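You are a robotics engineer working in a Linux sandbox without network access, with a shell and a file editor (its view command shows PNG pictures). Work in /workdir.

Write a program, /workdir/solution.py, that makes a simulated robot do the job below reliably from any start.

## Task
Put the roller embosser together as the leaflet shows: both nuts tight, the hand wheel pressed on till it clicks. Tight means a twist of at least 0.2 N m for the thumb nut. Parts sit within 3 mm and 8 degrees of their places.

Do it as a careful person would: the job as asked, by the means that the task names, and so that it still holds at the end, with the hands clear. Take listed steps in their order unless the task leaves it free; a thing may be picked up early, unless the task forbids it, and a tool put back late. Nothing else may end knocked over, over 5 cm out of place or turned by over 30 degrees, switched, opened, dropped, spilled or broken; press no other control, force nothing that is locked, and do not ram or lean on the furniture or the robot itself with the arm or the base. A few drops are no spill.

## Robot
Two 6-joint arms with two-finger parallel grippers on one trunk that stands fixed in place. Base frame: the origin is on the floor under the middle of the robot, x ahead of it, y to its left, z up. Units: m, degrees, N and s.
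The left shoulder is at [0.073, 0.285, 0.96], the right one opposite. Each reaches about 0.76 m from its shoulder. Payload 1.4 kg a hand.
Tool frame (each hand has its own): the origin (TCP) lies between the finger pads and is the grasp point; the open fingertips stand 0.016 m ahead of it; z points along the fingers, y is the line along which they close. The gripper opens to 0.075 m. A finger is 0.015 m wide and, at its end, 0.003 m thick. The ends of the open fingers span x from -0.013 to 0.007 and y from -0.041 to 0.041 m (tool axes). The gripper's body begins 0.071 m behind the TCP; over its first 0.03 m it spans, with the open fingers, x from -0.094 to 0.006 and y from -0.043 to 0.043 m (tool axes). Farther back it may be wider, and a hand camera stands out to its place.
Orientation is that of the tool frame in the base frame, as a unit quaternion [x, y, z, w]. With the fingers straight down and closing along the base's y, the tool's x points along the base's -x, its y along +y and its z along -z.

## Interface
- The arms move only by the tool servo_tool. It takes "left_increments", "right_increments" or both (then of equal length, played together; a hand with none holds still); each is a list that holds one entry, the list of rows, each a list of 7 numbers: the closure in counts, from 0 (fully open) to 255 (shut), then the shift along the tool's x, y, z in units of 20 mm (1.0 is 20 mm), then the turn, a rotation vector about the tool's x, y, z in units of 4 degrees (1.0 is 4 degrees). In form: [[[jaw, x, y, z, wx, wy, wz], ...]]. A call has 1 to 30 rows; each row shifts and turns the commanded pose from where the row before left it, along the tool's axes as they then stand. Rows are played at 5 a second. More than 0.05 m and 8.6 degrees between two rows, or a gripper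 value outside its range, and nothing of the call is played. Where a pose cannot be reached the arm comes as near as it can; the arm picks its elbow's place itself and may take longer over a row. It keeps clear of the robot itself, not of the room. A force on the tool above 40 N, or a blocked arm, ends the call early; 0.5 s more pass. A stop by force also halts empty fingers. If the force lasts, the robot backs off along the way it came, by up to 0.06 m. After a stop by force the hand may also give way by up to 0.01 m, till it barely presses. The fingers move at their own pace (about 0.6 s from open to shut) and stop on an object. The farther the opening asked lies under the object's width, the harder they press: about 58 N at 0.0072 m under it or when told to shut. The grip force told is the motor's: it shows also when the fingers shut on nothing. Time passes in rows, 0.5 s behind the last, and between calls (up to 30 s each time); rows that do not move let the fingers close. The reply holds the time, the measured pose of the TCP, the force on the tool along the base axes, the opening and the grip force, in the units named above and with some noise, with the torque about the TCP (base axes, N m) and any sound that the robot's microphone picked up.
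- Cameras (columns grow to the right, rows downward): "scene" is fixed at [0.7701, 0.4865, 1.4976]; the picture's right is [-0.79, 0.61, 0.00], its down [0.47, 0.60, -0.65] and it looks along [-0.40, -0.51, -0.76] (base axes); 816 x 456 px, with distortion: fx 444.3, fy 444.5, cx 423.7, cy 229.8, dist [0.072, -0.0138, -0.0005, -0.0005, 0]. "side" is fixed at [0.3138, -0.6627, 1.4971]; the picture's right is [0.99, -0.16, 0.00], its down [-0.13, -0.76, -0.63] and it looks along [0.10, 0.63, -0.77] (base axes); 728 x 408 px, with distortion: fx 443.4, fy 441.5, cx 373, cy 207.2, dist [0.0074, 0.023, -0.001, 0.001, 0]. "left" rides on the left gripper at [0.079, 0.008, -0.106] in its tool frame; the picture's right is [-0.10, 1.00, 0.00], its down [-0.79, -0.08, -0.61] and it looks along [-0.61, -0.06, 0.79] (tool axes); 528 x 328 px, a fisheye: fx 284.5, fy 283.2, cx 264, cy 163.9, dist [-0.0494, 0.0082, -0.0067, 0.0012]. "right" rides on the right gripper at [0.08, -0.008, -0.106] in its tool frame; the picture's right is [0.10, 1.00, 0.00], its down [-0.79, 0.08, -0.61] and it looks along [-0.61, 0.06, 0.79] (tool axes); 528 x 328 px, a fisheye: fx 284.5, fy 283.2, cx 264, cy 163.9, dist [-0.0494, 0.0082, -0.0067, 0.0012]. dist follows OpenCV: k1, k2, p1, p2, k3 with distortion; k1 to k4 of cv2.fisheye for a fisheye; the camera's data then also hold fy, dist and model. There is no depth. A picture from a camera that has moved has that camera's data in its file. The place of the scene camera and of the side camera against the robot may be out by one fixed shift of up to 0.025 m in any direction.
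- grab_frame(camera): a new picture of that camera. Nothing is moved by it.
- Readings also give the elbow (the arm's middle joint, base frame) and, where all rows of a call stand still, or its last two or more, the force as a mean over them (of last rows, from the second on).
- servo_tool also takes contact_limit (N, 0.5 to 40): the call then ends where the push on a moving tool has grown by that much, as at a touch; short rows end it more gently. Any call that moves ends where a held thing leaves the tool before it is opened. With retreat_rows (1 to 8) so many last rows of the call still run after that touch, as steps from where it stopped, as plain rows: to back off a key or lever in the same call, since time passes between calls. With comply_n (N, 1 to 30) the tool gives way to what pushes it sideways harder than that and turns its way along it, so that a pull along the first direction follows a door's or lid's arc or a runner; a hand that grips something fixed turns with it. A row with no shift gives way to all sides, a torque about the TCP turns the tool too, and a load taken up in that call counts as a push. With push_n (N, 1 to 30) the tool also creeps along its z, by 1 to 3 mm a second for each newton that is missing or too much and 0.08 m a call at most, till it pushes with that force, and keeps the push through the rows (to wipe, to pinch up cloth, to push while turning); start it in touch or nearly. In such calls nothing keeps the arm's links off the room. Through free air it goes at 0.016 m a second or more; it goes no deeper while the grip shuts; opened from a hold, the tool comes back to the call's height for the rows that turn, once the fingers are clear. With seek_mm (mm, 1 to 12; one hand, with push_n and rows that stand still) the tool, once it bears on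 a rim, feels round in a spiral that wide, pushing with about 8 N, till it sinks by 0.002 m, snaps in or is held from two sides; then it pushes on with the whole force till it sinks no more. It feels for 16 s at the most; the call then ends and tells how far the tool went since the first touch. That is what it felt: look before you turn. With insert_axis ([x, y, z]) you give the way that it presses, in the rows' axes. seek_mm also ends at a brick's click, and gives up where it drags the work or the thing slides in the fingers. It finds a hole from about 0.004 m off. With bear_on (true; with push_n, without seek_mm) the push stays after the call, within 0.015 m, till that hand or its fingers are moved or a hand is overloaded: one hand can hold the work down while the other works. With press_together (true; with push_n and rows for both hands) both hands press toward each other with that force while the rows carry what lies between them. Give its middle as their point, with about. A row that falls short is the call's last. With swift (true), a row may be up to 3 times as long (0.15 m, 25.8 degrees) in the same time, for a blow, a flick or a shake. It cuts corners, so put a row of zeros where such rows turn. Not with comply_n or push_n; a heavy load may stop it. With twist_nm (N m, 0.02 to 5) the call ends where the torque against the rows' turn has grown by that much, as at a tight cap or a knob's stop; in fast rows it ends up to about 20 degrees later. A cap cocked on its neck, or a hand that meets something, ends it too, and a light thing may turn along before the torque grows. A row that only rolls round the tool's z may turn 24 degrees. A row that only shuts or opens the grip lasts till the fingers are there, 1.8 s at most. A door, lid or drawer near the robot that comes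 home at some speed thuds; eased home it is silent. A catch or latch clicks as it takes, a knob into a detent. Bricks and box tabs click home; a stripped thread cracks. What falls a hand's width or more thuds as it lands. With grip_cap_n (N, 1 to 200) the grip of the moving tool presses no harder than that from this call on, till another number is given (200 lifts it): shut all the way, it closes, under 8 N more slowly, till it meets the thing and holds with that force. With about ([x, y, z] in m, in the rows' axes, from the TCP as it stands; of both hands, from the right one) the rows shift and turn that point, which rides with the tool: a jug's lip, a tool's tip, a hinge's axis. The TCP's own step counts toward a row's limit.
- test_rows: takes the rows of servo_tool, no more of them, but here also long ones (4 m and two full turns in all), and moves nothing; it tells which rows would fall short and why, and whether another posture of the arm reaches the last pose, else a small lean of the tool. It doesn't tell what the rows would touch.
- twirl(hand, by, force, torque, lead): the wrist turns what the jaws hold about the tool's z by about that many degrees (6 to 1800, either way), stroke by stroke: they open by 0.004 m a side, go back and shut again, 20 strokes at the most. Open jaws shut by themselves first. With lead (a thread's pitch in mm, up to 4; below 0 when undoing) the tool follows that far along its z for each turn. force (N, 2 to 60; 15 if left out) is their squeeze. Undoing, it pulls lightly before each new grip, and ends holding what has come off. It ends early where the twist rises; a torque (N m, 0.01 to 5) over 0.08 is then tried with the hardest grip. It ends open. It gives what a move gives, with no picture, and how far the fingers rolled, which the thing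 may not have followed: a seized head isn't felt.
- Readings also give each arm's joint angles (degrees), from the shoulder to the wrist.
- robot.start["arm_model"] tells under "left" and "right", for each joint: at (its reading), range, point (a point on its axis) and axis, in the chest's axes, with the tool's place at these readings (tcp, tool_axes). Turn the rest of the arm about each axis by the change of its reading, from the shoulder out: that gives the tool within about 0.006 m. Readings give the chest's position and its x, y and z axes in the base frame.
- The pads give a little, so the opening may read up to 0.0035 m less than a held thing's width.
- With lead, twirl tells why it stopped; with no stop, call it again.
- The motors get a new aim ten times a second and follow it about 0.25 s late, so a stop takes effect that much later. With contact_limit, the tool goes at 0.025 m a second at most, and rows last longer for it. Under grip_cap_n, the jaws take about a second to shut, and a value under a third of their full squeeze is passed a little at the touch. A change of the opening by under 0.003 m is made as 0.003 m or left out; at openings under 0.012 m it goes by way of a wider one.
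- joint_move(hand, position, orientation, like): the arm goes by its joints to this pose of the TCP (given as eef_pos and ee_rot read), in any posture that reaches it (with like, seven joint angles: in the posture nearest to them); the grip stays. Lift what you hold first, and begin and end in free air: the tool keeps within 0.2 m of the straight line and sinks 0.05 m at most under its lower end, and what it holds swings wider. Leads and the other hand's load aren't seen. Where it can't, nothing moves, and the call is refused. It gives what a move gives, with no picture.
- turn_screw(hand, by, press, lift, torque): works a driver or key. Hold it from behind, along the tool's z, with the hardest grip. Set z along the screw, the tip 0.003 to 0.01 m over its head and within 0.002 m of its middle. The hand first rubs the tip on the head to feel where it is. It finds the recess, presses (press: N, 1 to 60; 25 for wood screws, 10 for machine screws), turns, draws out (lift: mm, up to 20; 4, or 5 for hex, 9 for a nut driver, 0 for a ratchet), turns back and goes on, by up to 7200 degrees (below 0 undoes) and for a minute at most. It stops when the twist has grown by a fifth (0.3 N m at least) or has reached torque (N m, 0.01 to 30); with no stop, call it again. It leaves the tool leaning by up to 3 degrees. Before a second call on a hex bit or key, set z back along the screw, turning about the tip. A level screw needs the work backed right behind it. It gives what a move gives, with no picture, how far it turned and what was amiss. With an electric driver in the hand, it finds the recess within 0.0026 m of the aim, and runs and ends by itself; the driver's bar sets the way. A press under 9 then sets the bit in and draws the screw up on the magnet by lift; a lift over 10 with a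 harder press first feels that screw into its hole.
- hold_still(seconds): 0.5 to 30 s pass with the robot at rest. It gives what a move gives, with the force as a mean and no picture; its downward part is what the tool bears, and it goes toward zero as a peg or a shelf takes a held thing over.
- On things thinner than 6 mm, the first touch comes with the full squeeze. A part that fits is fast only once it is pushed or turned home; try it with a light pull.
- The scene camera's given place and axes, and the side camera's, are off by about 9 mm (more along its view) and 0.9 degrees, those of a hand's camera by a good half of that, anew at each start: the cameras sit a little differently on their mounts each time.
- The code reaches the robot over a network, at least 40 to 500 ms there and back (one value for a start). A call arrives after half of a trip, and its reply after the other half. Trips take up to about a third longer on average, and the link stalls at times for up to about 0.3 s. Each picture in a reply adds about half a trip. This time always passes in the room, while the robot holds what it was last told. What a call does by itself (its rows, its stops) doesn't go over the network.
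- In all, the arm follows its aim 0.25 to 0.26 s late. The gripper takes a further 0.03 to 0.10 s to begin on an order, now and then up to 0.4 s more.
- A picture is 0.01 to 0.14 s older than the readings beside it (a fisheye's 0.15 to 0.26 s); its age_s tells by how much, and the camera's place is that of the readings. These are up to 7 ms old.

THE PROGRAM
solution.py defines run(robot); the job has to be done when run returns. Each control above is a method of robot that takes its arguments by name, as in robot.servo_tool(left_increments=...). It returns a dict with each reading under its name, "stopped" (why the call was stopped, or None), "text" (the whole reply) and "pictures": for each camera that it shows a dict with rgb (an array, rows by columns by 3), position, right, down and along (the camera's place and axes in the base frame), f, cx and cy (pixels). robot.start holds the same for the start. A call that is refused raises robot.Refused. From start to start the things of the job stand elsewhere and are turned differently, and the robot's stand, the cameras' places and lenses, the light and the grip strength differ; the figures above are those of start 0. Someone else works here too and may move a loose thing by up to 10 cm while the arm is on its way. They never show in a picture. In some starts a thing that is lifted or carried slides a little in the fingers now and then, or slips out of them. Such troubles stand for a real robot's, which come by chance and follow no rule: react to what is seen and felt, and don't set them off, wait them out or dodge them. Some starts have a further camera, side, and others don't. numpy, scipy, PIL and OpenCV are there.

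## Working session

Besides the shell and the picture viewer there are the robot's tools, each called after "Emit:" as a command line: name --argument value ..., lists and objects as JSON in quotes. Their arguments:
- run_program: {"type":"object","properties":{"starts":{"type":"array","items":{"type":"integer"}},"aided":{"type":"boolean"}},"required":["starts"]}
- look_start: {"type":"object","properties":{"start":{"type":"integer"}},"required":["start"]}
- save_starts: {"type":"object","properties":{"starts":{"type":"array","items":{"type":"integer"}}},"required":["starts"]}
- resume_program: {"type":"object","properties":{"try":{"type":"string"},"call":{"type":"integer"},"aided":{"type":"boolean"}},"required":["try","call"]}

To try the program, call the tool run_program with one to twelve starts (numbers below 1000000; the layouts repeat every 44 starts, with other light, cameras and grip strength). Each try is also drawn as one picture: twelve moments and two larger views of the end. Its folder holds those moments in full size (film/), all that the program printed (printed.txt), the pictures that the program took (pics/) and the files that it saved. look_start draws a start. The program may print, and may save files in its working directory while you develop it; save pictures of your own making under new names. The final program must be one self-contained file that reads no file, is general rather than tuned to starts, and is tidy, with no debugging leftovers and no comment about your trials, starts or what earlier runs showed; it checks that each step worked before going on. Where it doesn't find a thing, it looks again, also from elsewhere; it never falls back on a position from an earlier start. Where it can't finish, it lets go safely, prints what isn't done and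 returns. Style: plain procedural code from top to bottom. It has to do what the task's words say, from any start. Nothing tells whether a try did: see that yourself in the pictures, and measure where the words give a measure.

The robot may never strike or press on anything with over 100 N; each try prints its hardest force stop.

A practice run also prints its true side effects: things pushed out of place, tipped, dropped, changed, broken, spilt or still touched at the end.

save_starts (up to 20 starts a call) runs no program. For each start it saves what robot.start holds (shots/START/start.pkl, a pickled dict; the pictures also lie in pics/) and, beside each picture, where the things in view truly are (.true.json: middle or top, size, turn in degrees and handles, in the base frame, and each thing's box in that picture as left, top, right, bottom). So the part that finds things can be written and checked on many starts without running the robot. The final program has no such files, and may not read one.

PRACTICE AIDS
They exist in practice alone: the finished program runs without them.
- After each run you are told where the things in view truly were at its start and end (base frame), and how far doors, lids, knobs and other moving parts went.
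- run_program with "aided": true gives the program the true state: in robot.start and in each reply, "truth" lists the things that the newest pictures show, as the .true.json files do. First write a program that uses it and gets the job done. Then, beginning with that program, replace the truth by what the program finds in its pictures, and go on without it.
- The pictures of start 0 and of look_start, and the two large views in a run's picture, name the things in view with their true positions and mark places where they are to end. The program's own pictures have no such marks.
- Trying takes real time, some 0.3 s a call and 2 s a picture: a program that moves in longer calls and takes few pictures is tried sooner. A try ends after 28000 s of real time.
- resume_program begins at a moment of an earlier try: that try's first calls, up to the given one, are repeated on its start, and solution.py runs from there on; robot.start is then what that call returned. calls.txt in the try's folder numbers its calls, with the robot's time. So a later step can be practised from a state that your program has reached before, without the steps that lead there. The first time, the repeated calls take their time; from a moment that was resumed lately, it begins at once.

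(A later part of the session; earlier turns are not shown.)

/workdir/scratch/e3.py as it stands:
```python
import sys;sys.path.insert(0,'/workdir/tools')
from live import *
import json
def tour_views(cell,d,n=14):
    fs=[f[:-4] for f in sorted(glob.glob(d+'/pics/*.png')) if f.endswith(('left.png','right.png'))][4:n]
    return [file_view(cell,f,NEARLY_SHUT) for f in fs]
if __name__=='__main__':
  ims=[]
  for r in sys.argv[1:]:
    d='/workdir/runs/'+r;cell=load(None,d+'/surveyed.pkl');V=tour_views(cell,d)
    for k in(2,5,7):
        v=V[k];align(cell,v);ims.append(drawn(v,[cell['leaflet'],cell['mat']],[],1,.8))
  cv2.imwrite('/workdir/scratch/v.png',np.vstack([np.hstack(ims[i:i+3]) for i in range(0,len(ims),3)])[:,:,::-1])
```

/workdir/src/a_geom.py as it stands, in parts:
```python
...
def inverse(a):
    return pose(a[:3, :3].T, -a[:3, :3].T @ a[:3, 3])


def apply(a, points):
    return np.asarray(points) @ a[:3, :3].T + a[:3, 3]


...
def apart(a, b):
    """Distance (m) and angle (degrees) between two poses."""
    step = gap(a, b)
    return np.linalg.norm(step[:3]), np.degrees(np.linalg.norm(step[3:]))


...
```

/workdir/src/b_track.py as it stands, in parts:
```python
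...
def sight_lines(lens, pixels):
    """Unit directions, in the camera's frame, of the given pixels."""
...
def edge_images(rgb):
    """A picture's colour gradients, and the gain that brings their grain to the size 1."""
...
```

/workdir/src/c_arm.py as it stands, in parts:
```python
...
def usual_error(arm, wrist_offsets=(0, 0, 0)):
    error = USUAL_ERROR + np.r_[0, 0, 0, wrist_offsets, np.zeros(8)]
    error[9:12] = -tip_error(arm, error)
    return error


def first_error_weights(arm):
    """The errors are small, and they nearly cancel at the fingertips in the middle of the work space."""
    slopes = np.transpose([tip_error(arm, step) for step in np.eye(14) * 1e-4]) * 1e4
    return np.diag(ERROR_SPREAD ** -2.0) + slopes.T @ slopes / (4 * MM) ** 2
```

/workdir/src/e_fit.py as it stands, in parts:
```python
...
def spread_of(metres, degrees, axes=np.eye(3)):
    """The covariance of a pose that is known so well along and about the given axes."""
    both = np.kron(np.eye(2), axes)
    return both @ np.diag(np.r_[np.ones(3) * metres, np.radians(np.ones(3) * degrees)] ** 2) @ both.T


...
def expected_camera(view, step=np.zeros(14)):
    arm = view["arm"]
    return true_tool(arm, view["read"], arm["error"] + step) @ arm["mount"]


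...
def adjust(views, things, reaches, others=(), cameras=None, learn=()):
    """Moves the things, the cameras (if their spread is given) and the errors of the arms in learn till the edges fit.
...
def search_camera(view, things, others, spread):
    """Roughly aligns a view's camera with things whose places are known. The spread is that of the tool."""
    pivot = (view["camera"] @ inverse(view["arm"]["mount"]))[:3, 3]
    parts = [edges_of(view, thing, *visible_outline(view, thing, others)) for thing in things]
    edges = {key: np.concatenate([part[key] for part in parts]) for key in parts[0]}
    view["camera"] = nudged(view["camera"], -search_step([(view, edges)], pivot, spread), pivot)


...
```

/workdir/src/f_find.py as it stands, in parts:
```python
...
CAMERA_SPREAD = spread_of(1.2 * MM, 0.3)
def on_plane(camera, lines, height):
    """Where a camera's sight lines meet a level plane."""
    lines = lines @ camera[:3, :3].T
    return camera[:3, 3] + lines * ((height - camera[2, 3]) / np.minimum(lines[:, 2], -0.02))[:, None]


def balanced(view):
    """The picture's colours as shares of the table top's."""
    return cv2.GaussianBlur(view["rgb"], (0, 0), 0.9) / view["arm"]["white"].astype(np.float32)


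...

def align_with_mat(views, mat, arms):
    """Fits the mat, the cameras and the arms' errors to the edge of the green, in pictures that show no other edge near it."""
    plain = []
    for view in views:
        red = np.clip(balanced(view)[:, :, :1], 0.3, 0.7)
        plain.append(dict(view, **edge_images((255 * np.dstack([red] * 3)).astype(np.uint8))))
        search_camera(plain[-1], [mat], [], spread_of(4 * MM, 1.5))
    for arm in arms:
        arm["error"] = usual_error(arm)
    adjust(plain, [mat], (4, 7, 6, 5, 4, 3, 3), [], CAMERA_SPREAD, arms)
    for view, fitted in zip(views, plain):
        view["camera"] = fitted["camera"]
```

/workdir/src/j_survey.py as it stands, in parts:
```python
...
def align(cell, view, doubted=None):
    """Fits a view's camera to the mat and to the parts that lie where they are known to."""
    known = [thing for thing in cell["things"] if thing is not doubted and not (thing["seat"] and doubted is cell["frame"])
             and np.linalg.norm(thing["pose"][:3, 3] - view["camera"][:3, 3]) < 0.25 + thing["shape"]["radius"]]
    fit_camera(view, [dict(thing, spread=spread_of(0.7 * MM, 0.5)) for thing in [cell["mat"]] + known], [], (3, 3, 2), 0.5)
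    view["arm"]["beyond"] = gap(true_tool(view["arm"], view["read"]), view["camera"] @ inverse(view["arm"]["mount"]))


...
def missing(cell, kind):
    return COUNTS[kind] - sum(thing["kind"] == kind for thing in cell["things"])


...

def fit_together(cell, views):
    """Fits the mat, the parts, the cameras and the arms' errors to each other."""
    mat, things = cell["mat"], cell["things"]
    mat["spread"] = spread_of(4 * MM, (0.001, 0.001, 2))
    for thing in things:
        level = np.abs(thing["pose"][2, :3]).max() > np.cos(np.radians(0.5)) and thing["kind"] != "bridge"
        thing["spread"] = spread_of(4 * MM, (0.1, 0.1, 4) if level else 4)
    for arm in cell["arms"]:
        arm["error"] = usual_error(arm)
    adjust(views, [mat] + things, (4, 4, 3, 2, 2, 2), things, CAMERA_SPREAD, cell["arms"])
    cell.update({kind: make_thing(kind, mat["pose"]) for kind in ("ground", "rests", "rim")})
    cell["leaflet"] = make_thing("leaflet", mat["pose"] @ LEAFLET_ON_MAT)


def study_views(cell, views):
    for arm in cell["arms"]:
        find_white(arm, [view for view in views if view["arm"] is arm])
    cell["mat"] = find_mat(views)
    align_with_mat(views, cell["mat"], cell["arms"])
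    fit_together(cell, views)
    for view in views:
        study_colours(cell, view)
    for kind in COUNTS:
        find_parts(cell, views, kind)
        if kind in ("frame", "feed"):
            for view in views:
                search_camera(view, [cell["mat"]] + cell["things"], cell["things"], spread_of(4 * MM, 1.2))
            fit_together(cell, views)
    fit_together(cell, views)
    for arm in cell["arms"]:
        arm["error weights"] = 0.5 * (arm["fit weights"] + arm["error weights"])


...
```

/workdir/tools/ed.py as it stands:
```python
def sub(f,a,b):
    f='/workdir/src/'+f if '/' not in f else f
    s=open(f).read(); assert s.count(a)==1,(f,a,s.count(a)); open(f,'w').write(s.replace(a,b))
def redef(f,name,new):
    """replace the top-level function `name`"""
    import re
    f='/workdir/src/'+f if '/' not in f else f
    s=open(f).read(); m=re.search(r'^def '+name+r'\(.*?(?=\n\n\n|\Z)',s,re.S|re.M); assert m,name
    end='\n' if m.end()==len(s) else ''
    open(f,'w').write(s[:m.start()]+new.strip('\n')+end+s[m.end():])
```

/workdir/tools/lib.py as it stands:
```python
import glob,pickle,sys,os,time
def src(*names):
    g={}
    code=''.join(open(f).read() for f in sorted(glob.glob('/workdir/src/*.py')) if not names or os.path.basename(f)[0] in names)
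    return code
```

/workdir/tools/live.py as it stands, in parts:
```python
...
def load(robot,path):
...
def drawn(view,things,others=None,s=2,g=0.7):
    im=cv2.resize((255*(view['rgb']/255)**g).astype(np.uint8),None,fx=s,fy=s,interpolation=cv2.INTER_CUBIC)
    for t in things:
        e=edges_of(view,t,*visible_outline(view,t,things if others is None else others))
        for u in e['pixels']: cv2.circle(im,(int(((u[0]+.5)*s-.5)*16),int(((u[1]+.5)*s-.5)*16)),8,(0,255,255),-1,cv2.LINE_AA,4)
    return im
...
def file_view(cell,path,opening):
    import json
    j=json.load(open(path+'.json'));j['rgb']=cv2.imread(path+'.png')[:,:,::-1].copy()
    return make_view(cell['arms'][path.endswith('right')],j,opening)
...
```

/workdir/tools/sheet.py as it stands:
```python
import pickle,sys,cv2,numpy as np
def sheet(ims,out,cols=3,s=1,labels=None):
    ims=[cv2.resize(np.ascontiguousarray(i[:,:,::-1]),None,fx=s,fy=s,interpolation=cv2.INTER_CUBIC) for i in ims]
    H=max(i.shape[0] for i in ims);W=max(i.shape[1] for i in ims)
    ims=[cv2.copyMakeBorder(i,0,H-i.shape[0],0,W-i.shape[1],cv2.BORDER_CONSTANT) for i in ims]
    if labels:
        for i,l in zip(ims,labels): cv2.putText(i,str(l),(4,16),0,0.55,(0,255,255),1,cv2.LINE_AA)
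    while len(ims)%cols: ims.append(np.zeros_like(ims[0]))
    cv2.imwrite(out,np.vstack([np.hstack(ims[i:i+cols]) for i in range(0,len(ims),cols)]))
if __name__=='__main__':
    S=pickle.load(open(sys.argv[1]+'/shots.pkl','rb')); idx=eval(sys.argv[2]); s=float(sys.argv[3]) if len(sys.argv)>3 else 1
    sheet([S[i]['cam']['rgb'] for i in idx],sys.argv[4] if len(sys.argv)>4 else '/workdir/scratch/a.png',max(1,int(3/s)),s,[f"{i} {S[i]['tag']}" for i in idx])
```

```bash
cd /workdir; export OMP_NUM_THREADS=1 OPENBLAS_NUM_THREADS=1; ls runs/039_start576/pics | grep png | head -20 | tr '\n' ' '; cat > scratch/g4.py <<'E'
from e3 import *
import live
live.log=lambda *a:None
for d in sorted(glob.glob('/workdir/runs/03[4569]_*'))[int(sys.argv[1])::2]:
    if not os.path.exists(d+'/surveyed.pkl'): continue
    old=load(None,d+'/surveyed.pkl');A=[dict(a) for a in old['arms']]
    for a in A: a.update(error=usual_error(a),beyond=np.zeros(6));a['error weights']=first_error_weights(a)
    cell=dict(arms=A,things=[],mirages=[]);t0=time.process_time()
    fs=[f[:-4] for f in sorted(glob.glob(d+'/pics/*.png')) if f.endswith(('left.png','right.png'))][:14]
    V=[file_view(cell,f,.075 if k<2 else NEARLY_SHUT) for k,f in enumerate(fs)]
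    study_views(cell,V);o=d[14:]+' %.0fs'%(time.process_time()-t0)
    for t in cell['things']:
        dd=min([apart(t['pose'],u['pose']) for u in old['things'] if u['kind']==t['kind']]+[(1,0)])
        o+=' %s%.0f/%.0f'%(t['kind'][:2],100*t['support'],100*t['distinct'])+('!!(%.0f)'%(dd[0]*1000) if dd[0]>.005 else '')
    print(o,[k for k in COUNTS if missing(cell,k)],'old',[k for k in COUNTS if missing(old,k)],flush=True)
E
cd scratch; (timeout 560 python g4.py 0 > o1.txt 2>&1 &); timeout 560 python g4.py 1 > o2.txt 2>&1; sleep 10; cat o1.txt o2.txt; pgrep -af g4.py
```

```text
000_left.png 000_right.png 000_scene.png 000_side.png 002_left.png 003_right.png 006_left.png 008_left.png 011_left.png 013_left.png 017_right.png 020_right.png 022_right.png 025_right.png 027_right.png 029_right.png 033_left.png 042_left.png 051_left.png 065_left.png 034_start13 22s fr57/42 br56/32 ru39/14 fl41/17 fe64/32 wh56/28 pa51/22 pa46/19 ha52/31 ha48/16 ha49/23 ha52/23 do46/25 do51/28 nu80/57 nu82/53 [] old []
034_start23 23s fr56/39 br61/26 ru38/16 fl48/22 fe61/38 wh59/29 pa46/26 pa46/26 ha46/26 ha46/23 ha45/27 ha50/36 do37/20 do47/30 nu70/59 nu48/30 [] old []
035_start1 20s fr56/34 br64/32 ru37/13 fl48/19 fe62/28 wh60/51 pa48/37 pa58/35 ha52/30 ha51/30 ha50/25 ha52/30 do49/23 do48/30 nu80/55 nu62/48 [] old []
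035_start3 19s fr57/40 br62/48 ru38/11 fl49/26 fe61/27 wh55/27 pa49/22 pa55/23 ha47/28 ha47/26 ha49/23 ha48/37 do52/30 do50/20 nu76/56 nu74/51 [] old []
036_start104 24s fr61/30 br67/43 ru44/15 fl45/15 fe69/45 wh59/31 pa51/22 pa62/32 ha50/23 ha52/28 ha50/19 ha54/29 do54/27 do49/27!!(258) nu80/58 nu72/51 [] old ['double']
036_start176 19s fr65/23 br61/37 ru43/11 fl47/18 fe64/27 wh65/46 pa55/28 pa57/32 ha52/26 ha55/35 ha54/35 ha55/24 do56/34 do45/6 nu84/65 nu78/52 [] old []
036_start270 16s fr58/38 br62/44 ru38/10 fl51/22 fe67/36 wh67/40 pa64/27 pa56/32 ha52/30 ha51/30 ha50/31 ha57/28 do51/31 do57/41 nu82/56 nu79/58 [] old []
036_start374 17s fr60/37 br66/44 ru40/18 fl43/18 fe68/45 wh63/34 pa55/37 pa59/32 ha49/26 ha53/35 ha44/24 ha52/33 do48/19 do50/30 nu80/54 nu78/54 [] old []
036_start469 25s fr59/40 br61/28 ru42/17 fl42/17 fe59/22 wh61/45 pa54/36 pa51/30 ha52/23 ha46/32 ha52/33 do49/28 do43/24 nu82/58 nu67/52 ['half'] old []
036_start569 25s fr56/31 br58/35 ru37/16 fl46/23 fe66/44 wh53/29 pa56/36 pa48/28 ha48/28 ha48/22 ha51/29 ha48/23 do50/32 do49/26 nu78/54 nu79/61 [] old []
039_start576 25s fr57/36 br61/24 ru42/16 fl50/22 fe65/33 wh65/35 pa53/26 pa56/34 ha54/28 ha53/31 ha43/21 ha58/35 do51/40 do51/28 nu82/57 nu64/46 [] old []
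039_start582 24s fr62/23 br65/38 ru43/18 fl47/17 fe60/26 wh62/48 pa53/35 pa54/43 ha52/27 ha52/26 ha50/28 ha54/40 do56/30 do50/28 nu84/66 nu74/50 [] old []
039_start584 22s fr61/38 br67/48 ru40/14 fl47/17 fe62/31 wh62/47 pa56/26 pa63/37 ha54/29 ha50/30 ha52/33 ha54/33 do53/31 do54/36 nu84/64 nu78/53 [] old []
039_start590 23s fr47/31 br61/43 ru32/14 fl47/25 fe58/36 wh46/29 pa39/21 pa34/16 ha44/27 ha38/21 ha42/29 ha40/23 do45/33 do39/18 nu68/39 nu69/48 [] old []
039_start593 22s fr58/41 br63/45 ru39/18 fl47/20 fe71/46 wh63/36 pa58/31 pa49/22 ha50/31 ha50/25 ha52/35 ha53/29 do55/40 do47/29 nu80/61 nu61/39 [] old []
039_start598 19s fr57/36 br62/30 ru41/17 fl51/23 fe65/39 wh58/44 pa48/27 pa51/27 ha49/28 ha54/30 ha47/27 ha46/23 do55/34 do50/30 nu68/55 nu64/45 [] old []
034_start17 23s fr62/34 br62/28 ru40/16 fl41/18 fe69/38 wh63/36 pa55/30 pa60/35 ha54/33 ha56/35 ha55/33 ha56/28 do56/38 do53/35 nu83/57 nu77/57 [] old []
034_start43 25s fr58/35 br63/28 ru40/15 fl48/24 fe62/31 wh59/36 pa53/23 pa48/29 ha48/32 ha47/26 ha46/21 ha52/28 do49/30 do43/14 nu76/52 nu76/53 [] old []
035_start13 20s fr57/43 br56/27 ru40/14 fl41/17 fe64/32 wh56/26 pa51/25 pa45/17 ha52/32 ha48/21 ha49/24 ha51/23 do46/26 do52/32 nu80/60 nu81/53 [] old []
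035_start39 19s fr60/33 br65/33 ru40/15 fl42/16 fe58/26 wh58/42 pa48/25 pa48/34 ha45/23 ha47/35 ha41/26 ha47/25 do44/29 do50/26 nu74/57 nu72/56 [] old []
036_start152 23s fr64/33 br70/40 ru44/16 fl41/19 fe69/40 wh62/31 pa54/29 pa63/39 ha43/16 ha54/31 ha56/21 ha54/24 do52/38 do43/19 nu76/56 nu81/58 [] old []
036_start248 18s fr56/19 br59/32 ru35/16 fl40/21 fe44/11!!(13) wh47/18 pa43/18 pa41/16 ha49/23 ha51/33 ha43/23 ha49/23 do40/22 nu46/24 ['double', 'nut'] old []
036_start322 15s fr56/35 br56/30 ru46/25 fl50/29 fe66/36 wh65/33 pa55/25 pa60/41 ha52/29 ha53/32 ha46/21 ha52/32 do49/33 do45/33 nu71/52 nu72/53 [] old []
036_start420 19s fr53/31 br63/35 ru39/17 fl52/25 fe61/29 wh60/40 pa44/19 pa44/28 ha47/27 ha45/28 ha48/22 ha48/29 do42/24 nu71/48 nu74/59 ['double'] old []
036_start517 24s fr60/38 br67/35 ru45/12 fl52/24 fe68/36 wh67/35 pa62/37 pa67/48 ha54/28 ha58/34 ha57/30 ha47/24 do49/30 do50/26 nu83/55 nu74/51 [] old []
036_start86 24s fr62/41 br59/35 ru38/13 fl45/17 fe69/34 wh64/42 pa62/36 pa54/34 ha53/33 ha58/25 ha53/31 ha48/22 do54/30 do56/27 nu84/54 nu64/49 [] old []
039_start581 25s fr59/42 br60/41 ru38/10 fl52/24 fe64/31 wh63/34 pa62/26 pa50/39 ha52/32 ha51/25 ha51/30 ha46/28 do53/32 do51/29 nu83/62 nu66/50 [] old []
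039_start583 25s fr56/36 br63/50 ru35/8 fl43/15 fe61/34 wh53/28 pa51/31 pa48/29 ha49/26 ha48/24 ha45/25 ha49/25 do44/26 do31/7 nu70/48 ['nut'] old ['nut']
039_start587 24s fr58/29 br60/47 ru44/18 fl50/24 fe60/36 wh60/42 pa49/27 pa49/28 ha45/22 ha48/22 ha47/22 ha50/23 do44/26 do38/12 nu74/48 nu69/49 [] old []
039_start591 23s fr62/43 br65/51 ru42/25 fl46/18 fe70/38 wh60/32 pa54/35 pa51/24 ha53/31 ha54/28 ha51/28 ha56/30 do58/34 do41/7 nu82/60 nu82/60 [] old []
039_start597 23s fr52/24 br63/53 ru36/10 fl42/19 fe69/42 wh58/33 pa46/30 pa56/33 ha49/29 ha47/28 ha50/27 ha52/32 do50/36 do50/25 nu74/51 nu75/52 [] old []
039_start599 17s fr54/35 br61/20 ru40/13 fl38/15 fe64/41 wh54/24 pa50/30 pa55/32 ha45/22 ha45/24 ha49/26 ha47/24 do43/21 do45/24 nu75/57 nu67/48 [] old []
```

```bash
cd /workdir; export OMP_NUM_THREADS=1 OPENBLAS_NUM_THREADS=1; grep -h SURVEY runs/036_start248/log.txt runs/036_start469/log.txt runs/036_start420/log.txt; grep -h -A3 "SEAT 13" runs/036_start248/log.txt | cut -c1-170; cat > scratch/g5.py <<'E'
from e3 import *
import live
live.log=lambda *a:None
d='/workdir/runs/'+sys.argv[1]
old=load(None,d+'/surveyed.pkl');A=[dict(a) for a in old['arms']]
for a in A: a.update(error=usual_error(a),beyond=np.zeros(6));a['error weights']=first_error_weights(a)
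cell=dict(arms=A,things=[],mirages=[]);t0=time.process_time()
fs=[f[:-4] for f in sorted(glob.glob(d+'/pics/*.png')) if f.endswith(('left.png','right.png'))][:14]
V=[file_view(cell,f,.075 if k<2 else NEARLY_SHUT) for k,f in enumerate(fs)]
study_views(cell,V)
ims=[drawn(V[k],cell['things']+[cell['mat']],cell['things'],1.5,.7) for k in map(int,sys.argv[2:])]
cv2.imwrite('/workdir/scratch/v.png',np.vstack([np.hstack(ims[i:i+2]) for i in range(0,len(ims),2)])[:,:,::-1])
E
cd scratch; python g5.py 036_start248 9 10 11 12
```

```text
[24] SURVEY t=28 fra56 bri60 rub35 flo40 fee62 whe57 pad50 pad48 hal50 hal44 hal50 hal47 dou40 dou47 nut62 nut56 missing []
[30] SURVEY t=58 fra59 bri61 rub42 flo42 fee59 whe61 pad55 pad51 hal52 hal46 hal52 dou49 dou43 nut82 nut67 hal49 missing []
[28] SURVEY t=52 fra53 bri63 rub39 flo52 fee61 whe60 pad44 pad44 hal47 hal45 hal48 hal48 dou42 nut71 nut74 dou51 missing []
```

View /workdir/scratch/v.png

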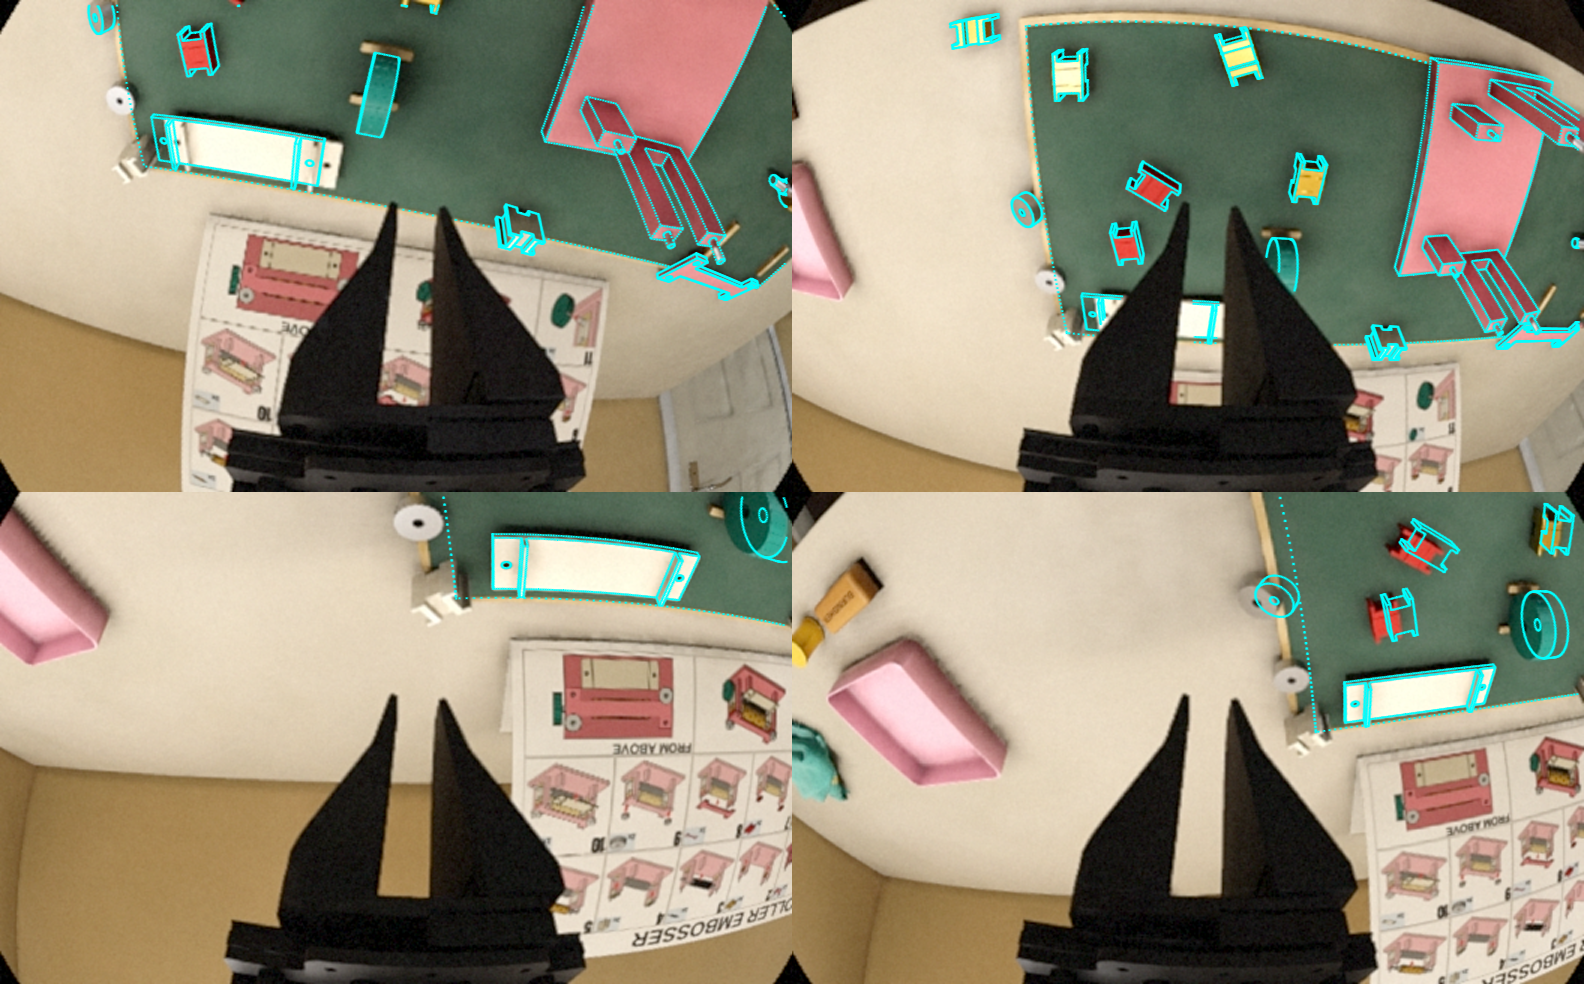

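```bash
cd /workdir/scratch; export OMP_NUM_THREADS=1 OPENBLAS_NUM_THREADS=1; cat > g6.py <<'E'
from e3 import *
import live
live.log=lambda *a:None
d='/workdir/runs/'+sys.argv[1]
old=load(None,d+'/surveyed.pkl');A=[dict(a) for a in old['arms']]
for a in A: a.update(error=usual_error(a),beyond=np.zeros(6));a['error weights']=first_error_weights(a)
cell=dict(arms=A,things=[],mirages=[]);t0=time.process_time()
fs=[f[:-4] for f in sorted(glob.glob(d+'/pics/*.png')) if f.endswith(('left.png','right.png'))][:14]
V=[file_view(cell,f,.075 if k<2 else NEARLY_SHUT) for k,f in enumerate(fs)]
W=[file_view(old,f,.075 if k<2 else NEARLY_SHUT) for k,f in enumerate(fs)]
for w in W: align(old,w)
def rep(tag):
    o=[]
    for v,w in zip(V,W):
        px=np.array([[264,100.]]);l=sight_lines(v['lens'],px)
        a=apply(inverse(cell['mat']['pose']),on_plane(v['camera'],l,cell['mat']['pose'][2,3]));b=apply(inverse(old['mat']['pose']),on_plane(w['camera'],l,old['mat']['pose'][2,3]))
        o.append(np.linalg.norm(a-b)*1000)
    print(tag,np.array(o).round())
print(np.array([w['match'] for w in W]))
for n in('align_with_mat','fit_together'):
    def mk(f,n):
        def g(*a): rep('before '+n);f(*a);rep('after '+n)
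        return g
    setattr(live,n,mk(getattr(live,n),n))
live.study_views(cell,V)
E
python g6.py 036_start248
```

```text
[0.64 0.63 0.83 0.76 0.62 0.77 0.71 0.59 0.64 0.64 0.64 0.69 0.65 0.84]
before align_with_mat [ 2. 13.  9. 12.  6.  6.  6.  7.  6.  9. 11. 18. 16. 14.]
after align_with_mat [ 5.  5.  2.  6.  1.  2.  2.  0.  6.  3.  1. 16.  2.  1.]
before fit_together [ 5.  5.  2.  6.  1.  2.  2.  0.  6.  3.  1. 16.  2.  1.]
after fit_together [ 2.  2.  1.  5.  0.  0.  0.  0.  6.  2.  1. 16.  1.  1.]
before fit_together [ 1.  3.  2.  4.  1.  4.  2.  0.  1.  1.  0. 19.  2.  1.]
after fit_together [ 2.  4.  0.  6.  0.  2.  0.  0.  0.  0.  0. 17.  0.  0.]
before fit_together [ 1.  1.  1.  4.  1.  3.  2.  0.  1.  1.  1. 18. 11.  2.]
after fit_together [ 2.  4.  1.  1.  0.  0.  0.  0.  0.  0.  0. 16. 12.  0.]
before fit_together [ 2.  4.  1.  1.  0.  0.  0.  0.  0.  0.  0. 16. 12.  0.]
after fit_together [ 2.  4.  1.  1.  0.  0.  0.  0.  0.  0.  0. 16. 12.  0.]
```

```bash
cd /workdir; export OMP_NUM_THREADS=1 OPENBLAS_NUM_THREADS=1; cat tools/ed.py; python - <<'E'
import sys;sys.path.insert(0,'tools')
from ed import *
redef('f_find','align_with_mat','''def align_with_mat(views, mat, arms):
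    """Fits the mat, the cameras and the arms' errors to the edge of the green, in pictures that show no other edge near it."""
    reds = [np.clip(balanced(view)[:, :, :1], 0.3, 0.7) for view in views]
    plain = [dict(view, **edge_images((255 * np.dstack([red] * 3)).astype(np.uint8))) for view, red in zip(views, reds)]
    for spread in (spread_of(4 * MM, 1.5), spread_of(3 * MM, 0.8)):
        for view in plain:
            view["camera"] = expected_camera(view)
            search_camera(view, [mat], [], spread)
        for arm in arms:
            arm["error"] = usual_error(arm)
        adjust(plain, [mat], (4, 7, 6, 5, 4, 3, 3), [], CAMERA_SPREAD, arms)
    for view, fitted in zip(views, plain):
        view["camera"] = fitted["camera"]
''')
E
cd scratch; python g6.py 036_start248
```

```text
def sub(f,a,b):
    f='/workdir/src/'+f if '/' not in f else f
    s=open(f).read(); assert s.count(a)==1,(f,a,s.count(a)); open(f,'w').write(s.replace(a,b))
def redef(f,name,new):
    """replace the top-level function `name`"""
    import re
    f='/workdir/src/'+f if '/' not in f else f
    s=open(f).read(); m=re.search(r'^def '+name+r'\(.*?(?=\n\n\n|\Z)',s,re.S|re.M); assert m,name
    end='\n' if m.end()==len(s) else ''
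    open(f,'w').write(s[:m.start()]+new.strip('\n')+end+s[m.end():])
[0.64 0.63 0.83 0.76 0.62 0.77 0.71 0.59 0.64 0.64 0.64 0.69 0.65 0.84]
before align_with_mat [ 2. 13.  9. 12.  6.  6.  6.  7.  6.  9. 11. 18. 16. 14.]
after align_with_mat [ 5.  5.  2.  6.  1.  2.  2.  0.  6.  3.  1. 16.  2.  1.]
before fit_together [ 5.  5.  2.  6.  1.  2.  2.  0.  6.  3.  1. 16.  2.  1.]
after fit_together [ 2.  2.  1.  5.  0.  0.  0.  0.  6.  2.  1. 16.  1.  1.]
before fit_together [ 1.  3.  2.  4.  1.  4.  2.  0.  1.  1.  0. 19.  2.  1.]
after fit_together [ 2.  4.  0.  6.  0.  2.  0.  0.  0.  0.  0. 17.  0.  0.]
before fit_together [ 1.  1.  1.  4.  1.  3.  2.  0.  1.  1.  1. 18. 11.  2.]
after fit_together [ 2.  4.  1.  1.  0.  0.  0.  0.  0.  0.  0. 16. 12.  0.]
before fit_together [ 2.  4.  1.  1.  0.  0.  0.  0.  0.  0.  0. 16. 12.  0.]
after fit_together [ 2.  4.  1.  1.  0.  0.  0.  0.  0.  0.  0. 16. 12.  0.]Traceback (most recent call last):
  File "<stdin>", line 3, in <module>
  File "/workdir/tools/ed.py", line 8, in redef
    s=open(f).read(); m=re.search(r'^def '+name+r'\(.*?(?=\n\n\n|\Z)',s,re.S|re.M); assert m,name
      ~~~~^^^
FileNotFoundError: [Errno 2] No such file or directory: '/workdir/src/f_find'
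```

```bash
cd /workdir; export OMP_NUM_THREADS=1 OPENBLAS_NUM_THREADS=1; python - <<'E'
import sys;sys.path.insert(0,'tools')
from ed import *
redef('f_find.py','align_with_mat','''def align_with_mat(views, mat, arms):
    """Fits the mat, the cameras and the arms' errors to the edge of the green, in pictures that show no other edge near it."""
    reds = [np.clip(balanced(view)[:, :, :1], 0.3, 0.7) for view in views]
    plain = [dict(view, **edge_images((255 * np.dstack([red] * 3)).astype(np.uint8))) for view, red in zip(views, reds)]
    for spread in (spread_of(4 * MM, 1.5), spread_of(3 * MM, 0.8)):
        for view in plain:
            view["camera"] = expected_camera(view)
            search_camera(view, [mat], [], spread)
        for arm in arms:
            arm["error"] = usual_error(arm)
        adjust(plain, [mat], (4, 7, 6, 5, 4, 3, 3), [], CAMERA_SPREAD, arms)
    for view, fitted in zip(views, plain):
        view["camera"] = fitted["camera"]
''')
E
cd scratch; python g6.py 036_start248
```

```text
[0.64 0.63 0.83 0.76 0.62 0.77 0.71 0.59 0.64 0.64 0.64 0.69 0.65 0.84]
before align_with_mat [ 2. 13.  9. 12.  6.  6.  6.  7.  6.  9. 11. 18. 16. 14.]
after align_with_mat [ 5.  2.  2.  6.  1.  2.  2.  0.  6.  3.  1. 16.  4.  2.]
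before fit_together [ 5.  2.  2.  6.  1.  2.  2.  0.  6.  3.  1. 16.  4.  2.]
after fit_together [ 2.  2.  1.  5.  0.  0.  0.  0.  6.  2.  0. 16.  1.  1.]
before fit_together [ 1.  1.  2.  3.  1.  5.  3.  0.  1.  1.  1. 19.  3.  1.]
after fit_together [ 0.  2.  0.  1.  0.  2.  1.  0.  0.  0.  0. 16.  0.  0.]
before fit_together [1. 0. 1. 1. 1. 2. 1. 1. 0. 1. 0. 1. 2. 1.]
after fit_together [2. 2. 1. 1. 0. 0. 0. 0. 0. 0. 0. 1. 0. 1.]
before fit_together [2. 2. 1. 1. 0. 0. 0. 0. 0. 0. 0. 1. 0. 1.]
after fit_together [2. 2. 1. 1. 0. 0. 0. 0. 0. 0. 0. 1. 0. 0.]
```

```bash
cd /workdir/scratch; export OMP_NUM_THREADS=1 OPENBLAS_NUM_THREADS=1; cat > g6.py <<'E'
from e3 import *
import live
live.log=lambda *a:None
def rep():
    o=[]
    for v,w in zip(V,W):
        px=np.array([[264,100.]]);l=sight_lines(v['lens'],px)
        a=apply(inverse(cell['mat']['pose']),on_plane(v['camera'],l,cell['mat']['pose'][2,3]));b=apply(inverse(old['mat']['pose']),on_plane(w['camera'],l,old['mat']['pose'][2,3]))
        o.append(np.linalg.norm(a-b)*1000)
    R.append('%.0f(%d)'%(max(o[4:]),4+np.argmax(o[4:])))
for n in('align_with_mat','fit_together'):
    def mk(f,n):
        def g(*a): f(*a);rep()
        return g
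    setattr(live,n,mk(getattr(live,n),n))
for d in sorted(glob.glob('/workdir/runs/03[4569]_*'))[int(sys.argv[1])::2]:
    old=load(None,d+'/surveyed.pkl');A=[dict(a) for a in old['arms']];R=[]
    for a in A: a.update(error=usual_error(a),beyond=np.zeros(6));a['error weights']=first_error_weights(a)
    cell=dict(arms=A,things=[],mirages=[]);t0=time.process_time()
    fs=[f[:-4] for f in sorted(glob.glob(d+'/pics/*.png')) if f.endswith(('left.png','right.png'))][:14]
    V=[file_view(cell,f,.075 if k<2 else NEARLY_SHUT) for k,f in enumerate(fs)]
    W=[file_view(old,f,.075 if k<2 else NEARLY_SHUT) for k,f in enumerate(fs)]
    for w in W: align(old,w)
    live.study_views(cell,V)
    print(d[14:],*R,[k for k in COUNTS if missing(cell,k)],[t['kind'] for t in cell['things'] if min([apart(t['pose'],u['pose'])[0] for u in old['things'] if u['kind']==t['kind']]+[1])>.005],flush=True)
E
(timeout 570 python g6.py 0 > o1.txt 2>&1 &); timeout 570 python g6.py 1 > o2.txt 2>&1; sleep 5; cat o1.txt o2.txt; pgrep -af g6.py
```

```text
034_start13 15(12) 13(12) 20(12) 20(12) 21(12) [] []
034_start23 2(11) 1(8) 1(11) 1(11) 1(11) [] []
035_start1 2(11) 1(11) 1(11) 1(11) 1(11) [] []
035_start3 3(9) 1(11) 1(11) 1(11) 1(11) [] []
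036_start104 2(8) 1(8) 1(13) 1(13) 1(13) [] ['double']
036_start176 11(10) 12(10) 10(13) 8(13) 8(13) ['pad'] []
036_start270 2(7) 0(7) 0(10) 0(13) 0(13) [] []
036_start374 2(8) 0(5) 0(12) 1(12) 0(12) [] []
036_start469 3(11) 1(11) 6(11) 1(11) 1(11) ['half'] []
036_start569 1(6) 1(8) 1(12) 1(12) 0(13) [] []
039_start576 2(7) 1(8) 0(13) 0(13) 0(13) [] []
039_start582 3(11) 1(11) 1(11) 1(11) 1(11) [] []
039_start584 3(11) 1(12) 1(12) 1(12) 1(11) [] []
039_start590 1(7) 1(6) 1(5) 0(13) 0(6) [] []
039_start593 3(8) 1(8) 1(12) 1(12) 1(12) [] []
034_start17 6(5) 5(5) 5(5) 0(13) 0(13) [] []
034_start43 2(11) 1(11) 1(11) 1(11) 1(11) [] []
035_start13 2(11) 1(11) 3(5) 1(13) 1(13) [] []
035_start39 4(11) 1(11) 1(11) 1(11) 1(11) [] []
036_start152 3(7) 2(7) 0(5) 0(12) 0(13) [] []
036_start248 16(11) 16(11) 16(11) 1(11) 1(11) [] []
036_start322 2(8) 1(8) 0(5) 1(5) 1(5) [] []
036_start420 2(11) 1(6) 1(11) 1(11) 1(11) ['double'] []
036_start517 2(7) 0(8) 0(13) 1(12) 1(6) [] []
036_start86 2(6) 0(8) 0(13) 1(13) 1(13) [] []
039_start581 2(7) 1(12) 1(12) 1(12) 0(11) [] []
039_start583 2(8) 1(8) 1(11) 0(13) 0(11) ['nut'] []
039_start587 2(11) 1(11) 1(11) 0(11) 1(11) [] []
039_start591 1(11) 0(8) 0(12) 1(12) 1(6) [] []
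039_start597 2(6) 2(7) 0(13) 0(13) 0(13) [] []
039_start599 11(5) 9(5) 6(5) 1(12) 1(12) [] []
12436 timeout 570 python g6.py 0
```

```bash
cd /workdir; export OMP_NUM_THREADS=1 OPENBLAS_NUM_THREADS=1; python - <<'E'
import sys;sys.path.insert(0,'tools')
from ed import *
sub('j_survey.py','''        if kind in ("frame", "feed"):
            for view in views:
                search_camera(view, [cell["mat"]] + cell["things"], cell["things"], spread_of(4 * MM, 1.2))
            fit_together(cell, views)
    fit_together(cell, views)
''','''        if kind in ("frame", "feed", "half", "nut"):
            for view in views:
                view["camera"] = expected_camera(view)
                search_camera(view, [cell["mat"]] + cell["things"], cell["things"], spread_of(3 * MM, 0.8))
            fit_together(cell, views)
''')
E
cd scratch; sed -i "s|^for d in sorted(glob.glob('/workdir/runs/03\[4569\]_\*'))\[int(sys.argv\[1\])::2\]:|for d in ['/workdir/runs/'+a for a in sys.argv[1:]] if '_' in sys.argv[1] else sorted(glob.glob('/workdir/runs/03[4569]_*'))[int(sys.argv[1])::2]:|" g6.py
(timeout 570 python g6.py 034_start13 036_start176 036_start469 > o1.txt 2>&1 &); timeout 570 python g6.py 034_start17 036_start248 039_start599 > o2.txt 2>&1; sleep 8; cat o1.txt o2.txt
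```

```text
034_start13 15(12) 13(12) 20(12) 20(12) 21(12) 21(12) [] []
036_start176 11(10) 12(10) 7(10) 7(10) 5(10) 5(10) ['pad', 'nut'] []
036_start469 3(11) 1(11) 6(11) 1(11) 1(11) 1(11) ['half'] []
034_start17 6(5) 5(5) 5(5) 0(13) 0(4) 0(13) [] []
036_start248 16(11) 16(11) 16(11) 1(11) 1(11) 1(11) [] []
039_start599 11(5) 9(5) 6(5) 1(12) 1(12) 1(12) [] []
```

```bash
cd /workdir/scratch; export OMP_NUM_THREADS=1 OPENBLAS_NUM_THREADS=1; python g5.py 034_start13 11 12 & sleep 1; wait; cp v.png a.png; python g5.py 036_start176 9 10 11 12; python -c "
import cv2,numpy as np
cv2.imwrite('v.png',np.vstack([cv2.imread('a.png'),cv2.imread('v.png')]))"
```

```text
(no output)
```

View /workdir/scratch/v.png

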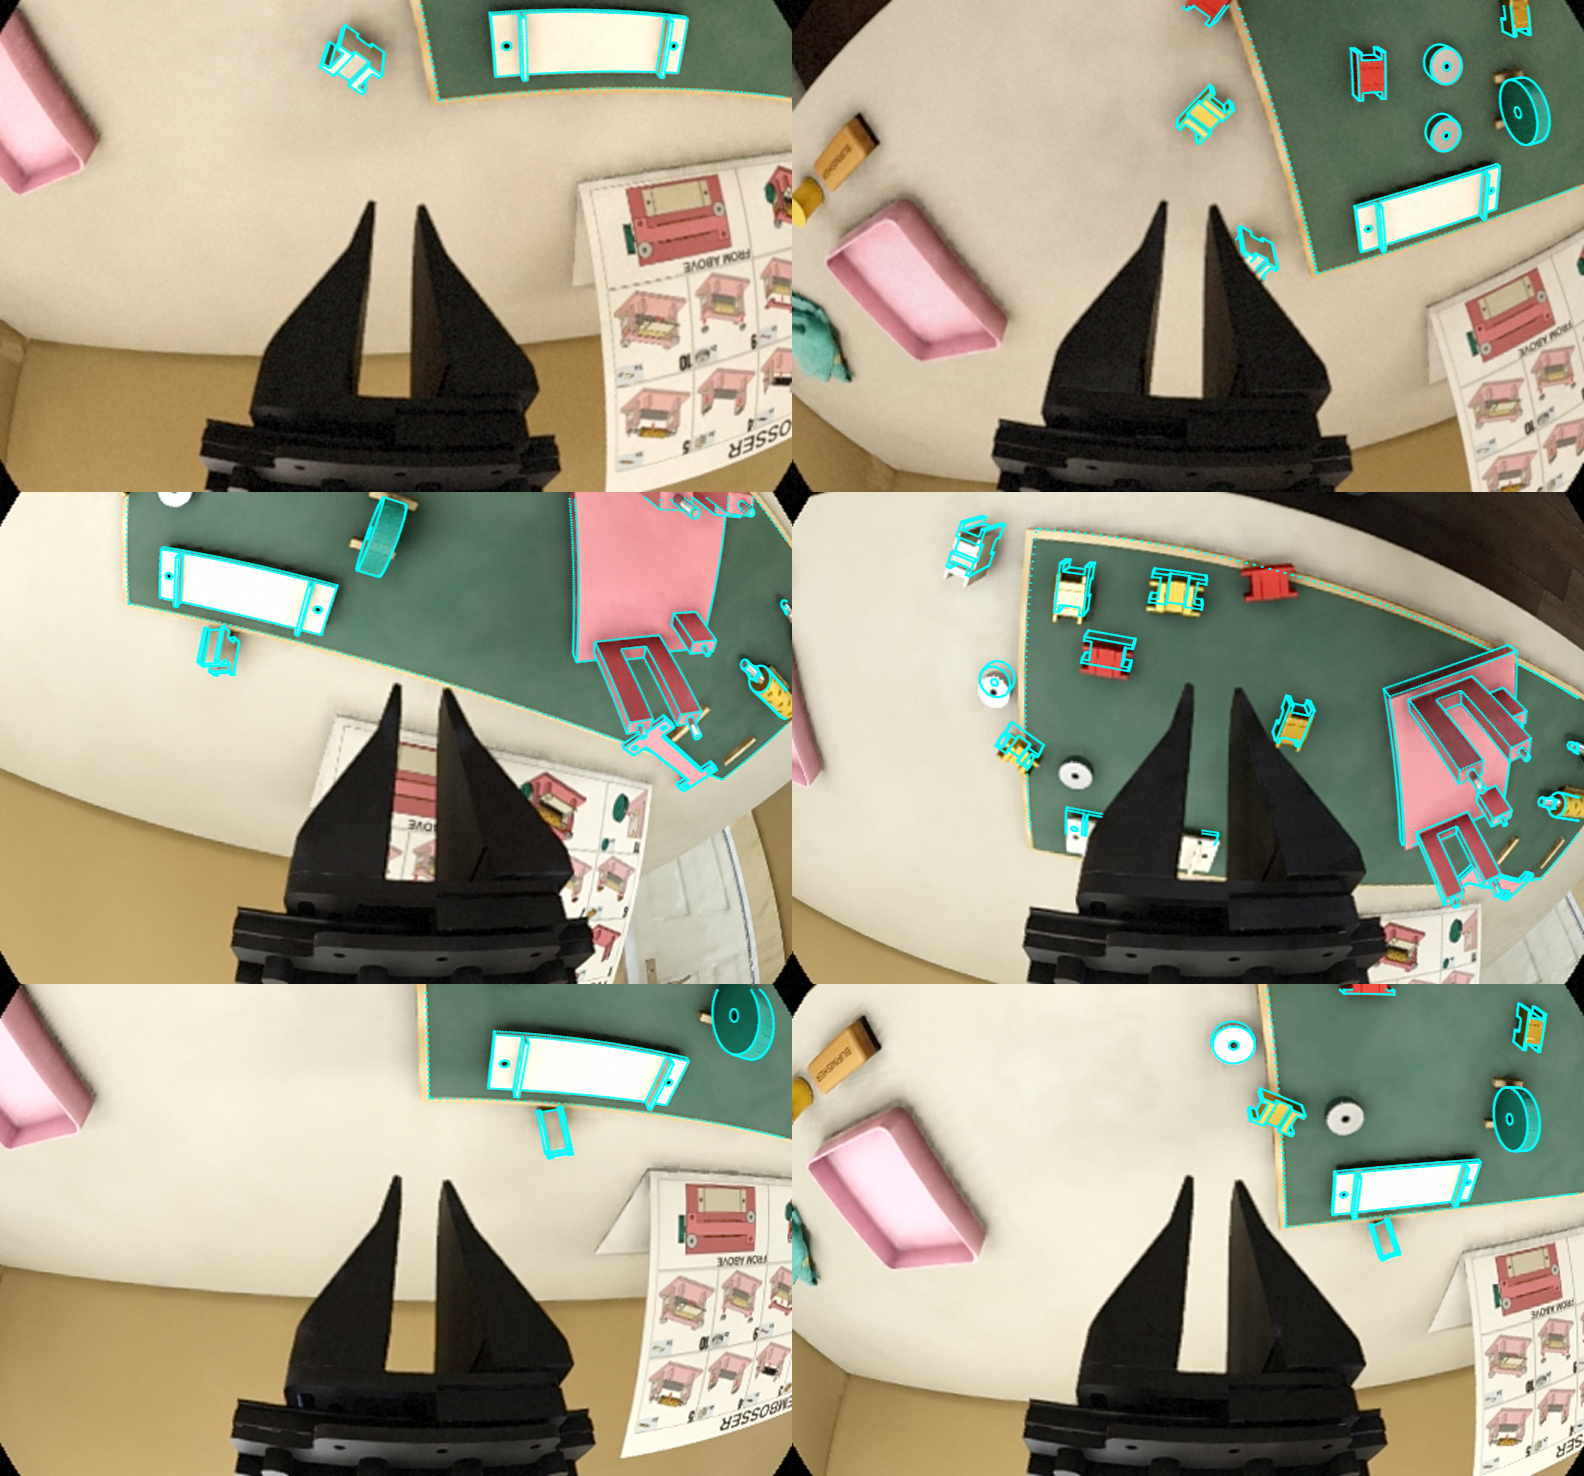

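```bash
cd /workdir; export OMP_NUM_THREADS=1 OPENBLAS_NUM_THREADS=1; python - <<'E'
import sys;sys.path.insert(0,'tools')
from ed import *
sub('j_survey.py','''        if kind in ("frame", "feed", "half", "nut"):
            for view in views:
                view["camera"] = expected_camera(view)
                search_camera(view, [cell["mat"]] + cell["things"], cell["things"], spread_of(3 * MM, 0.8))
            fit_together(cell, views)
''','''        if kind in ("frame", "feed", "half", "nut"):
            for view in views:
                align(cell, view)
            fit_together(cell, views)
''')
sub('j_survey.py','''< 0.25 + thing["shape"]["radius"]]''','''< 0.33 + thing["shape"]["radius"]]''')
E
cd scratch; 
(timeout 570 python g6.py 034_start13 036_start176 036_start469 036_start420 > o1.txt 2>&1 &); time timeout 570 python g6.py 034_start17 036_start248 039_start599 039_start583 > o2.txt 2>&1; sleep 8; cat o1.txt o2.txt
```

```text
034_start13 7(12) 8(12) 8(12) 1(11) 2(11) 2(11) [] []
036_start176 11(10) 12(10) 6(10) 1(11) 1(11) 1(11) [] []
036_start469 3(11) 1(11) 6(11) 1(11) 1(11) 1(11) ['half'] []
036_start420 2(11) 1(6) 1(11) 1(11) 1(11) 1(11) ['double'] []
034_start17 6(5) 5(5) 5(5) 0(5) 0(10) 0(10) [] []
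036_start248 16(11) 16(11) 13(11) 1(11) 1(11) 1(11) [] []
039_start599 11(5) 9(5) 5(5) 0(11) 0(11) 0(11) [] []
039_start583 2(8) 1(8) 1(11) 1(12) 0(11) 0(11) [] ['double', 'nut']
real	1m49.795s
user	1m37.044s
sys	0m0.548s
```

```bash
cd /workdir; grep -h PRESSED runs/03[0-9]*/log.txt | cut -d' ' -f2,3 | sort | uniq -c; grep -h SCREWED runs/03[4-9]*/log.txt | cut -d' ' -f2,3,4 | sort | uniq -c; grep -l "PRESSED False" runs/03*/log.txt; grep -c "take False" runs/03[4-9]*/log.txt | grep -v ':0'; python - <<'E'
import pickle,numpy as np
D=sum([pickle.load(open(f'scratch/hov{k}.pkl','rb')) for k in(0,1)],[])
for kind in 'half double pad nut wheel'.split():
    print(kind,np.sort([round(x[1],2) for f,k,l,r,x,a in D if k==kind and l in('syn','neg') and x[0]>60 and not r])[-5:])
E
```

```text
      2 PRESSED False
     18 PRESSED True
      1 SCREWED False 6.2
      1 SCREWED False 6.3
      1 SCREWED False 6.8
      2 SCREWED False 7.1
     25 SCREWED True 6.0
     15 SCREWED True 6.1
      3 SCREWED True 6.2
      1 SCREWED True 6.3
      1 SCREWED True 7.2
runs/035_start1/log.txt
runs/039_start597/log.txt
runs/036_start176/log.txt:1
runs/036_start322/log.txt:1
runs/036_start517/log.txt:1
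runs/039_start581/log.txt:1
runs/039_start582/log.txt:1
runs/039_start583/log.txt:4
runs/039_start587/log.txt:1
runs/039_start590/log.txt:8
runs/039_start591/log.txt:1
runs/039_start599/log.txt:1
half [0.58 0.59 0.59 0.61 0.64]
double [0.38 0.39 0.41 0.43 0.48]
pad [0.32 0.33 0.34 0.38 0.7 ]
nut [0.28 0.28 0.31 0.34 0.36]
wheel [0.16 0.19 0.21 0.24 0.32]
```

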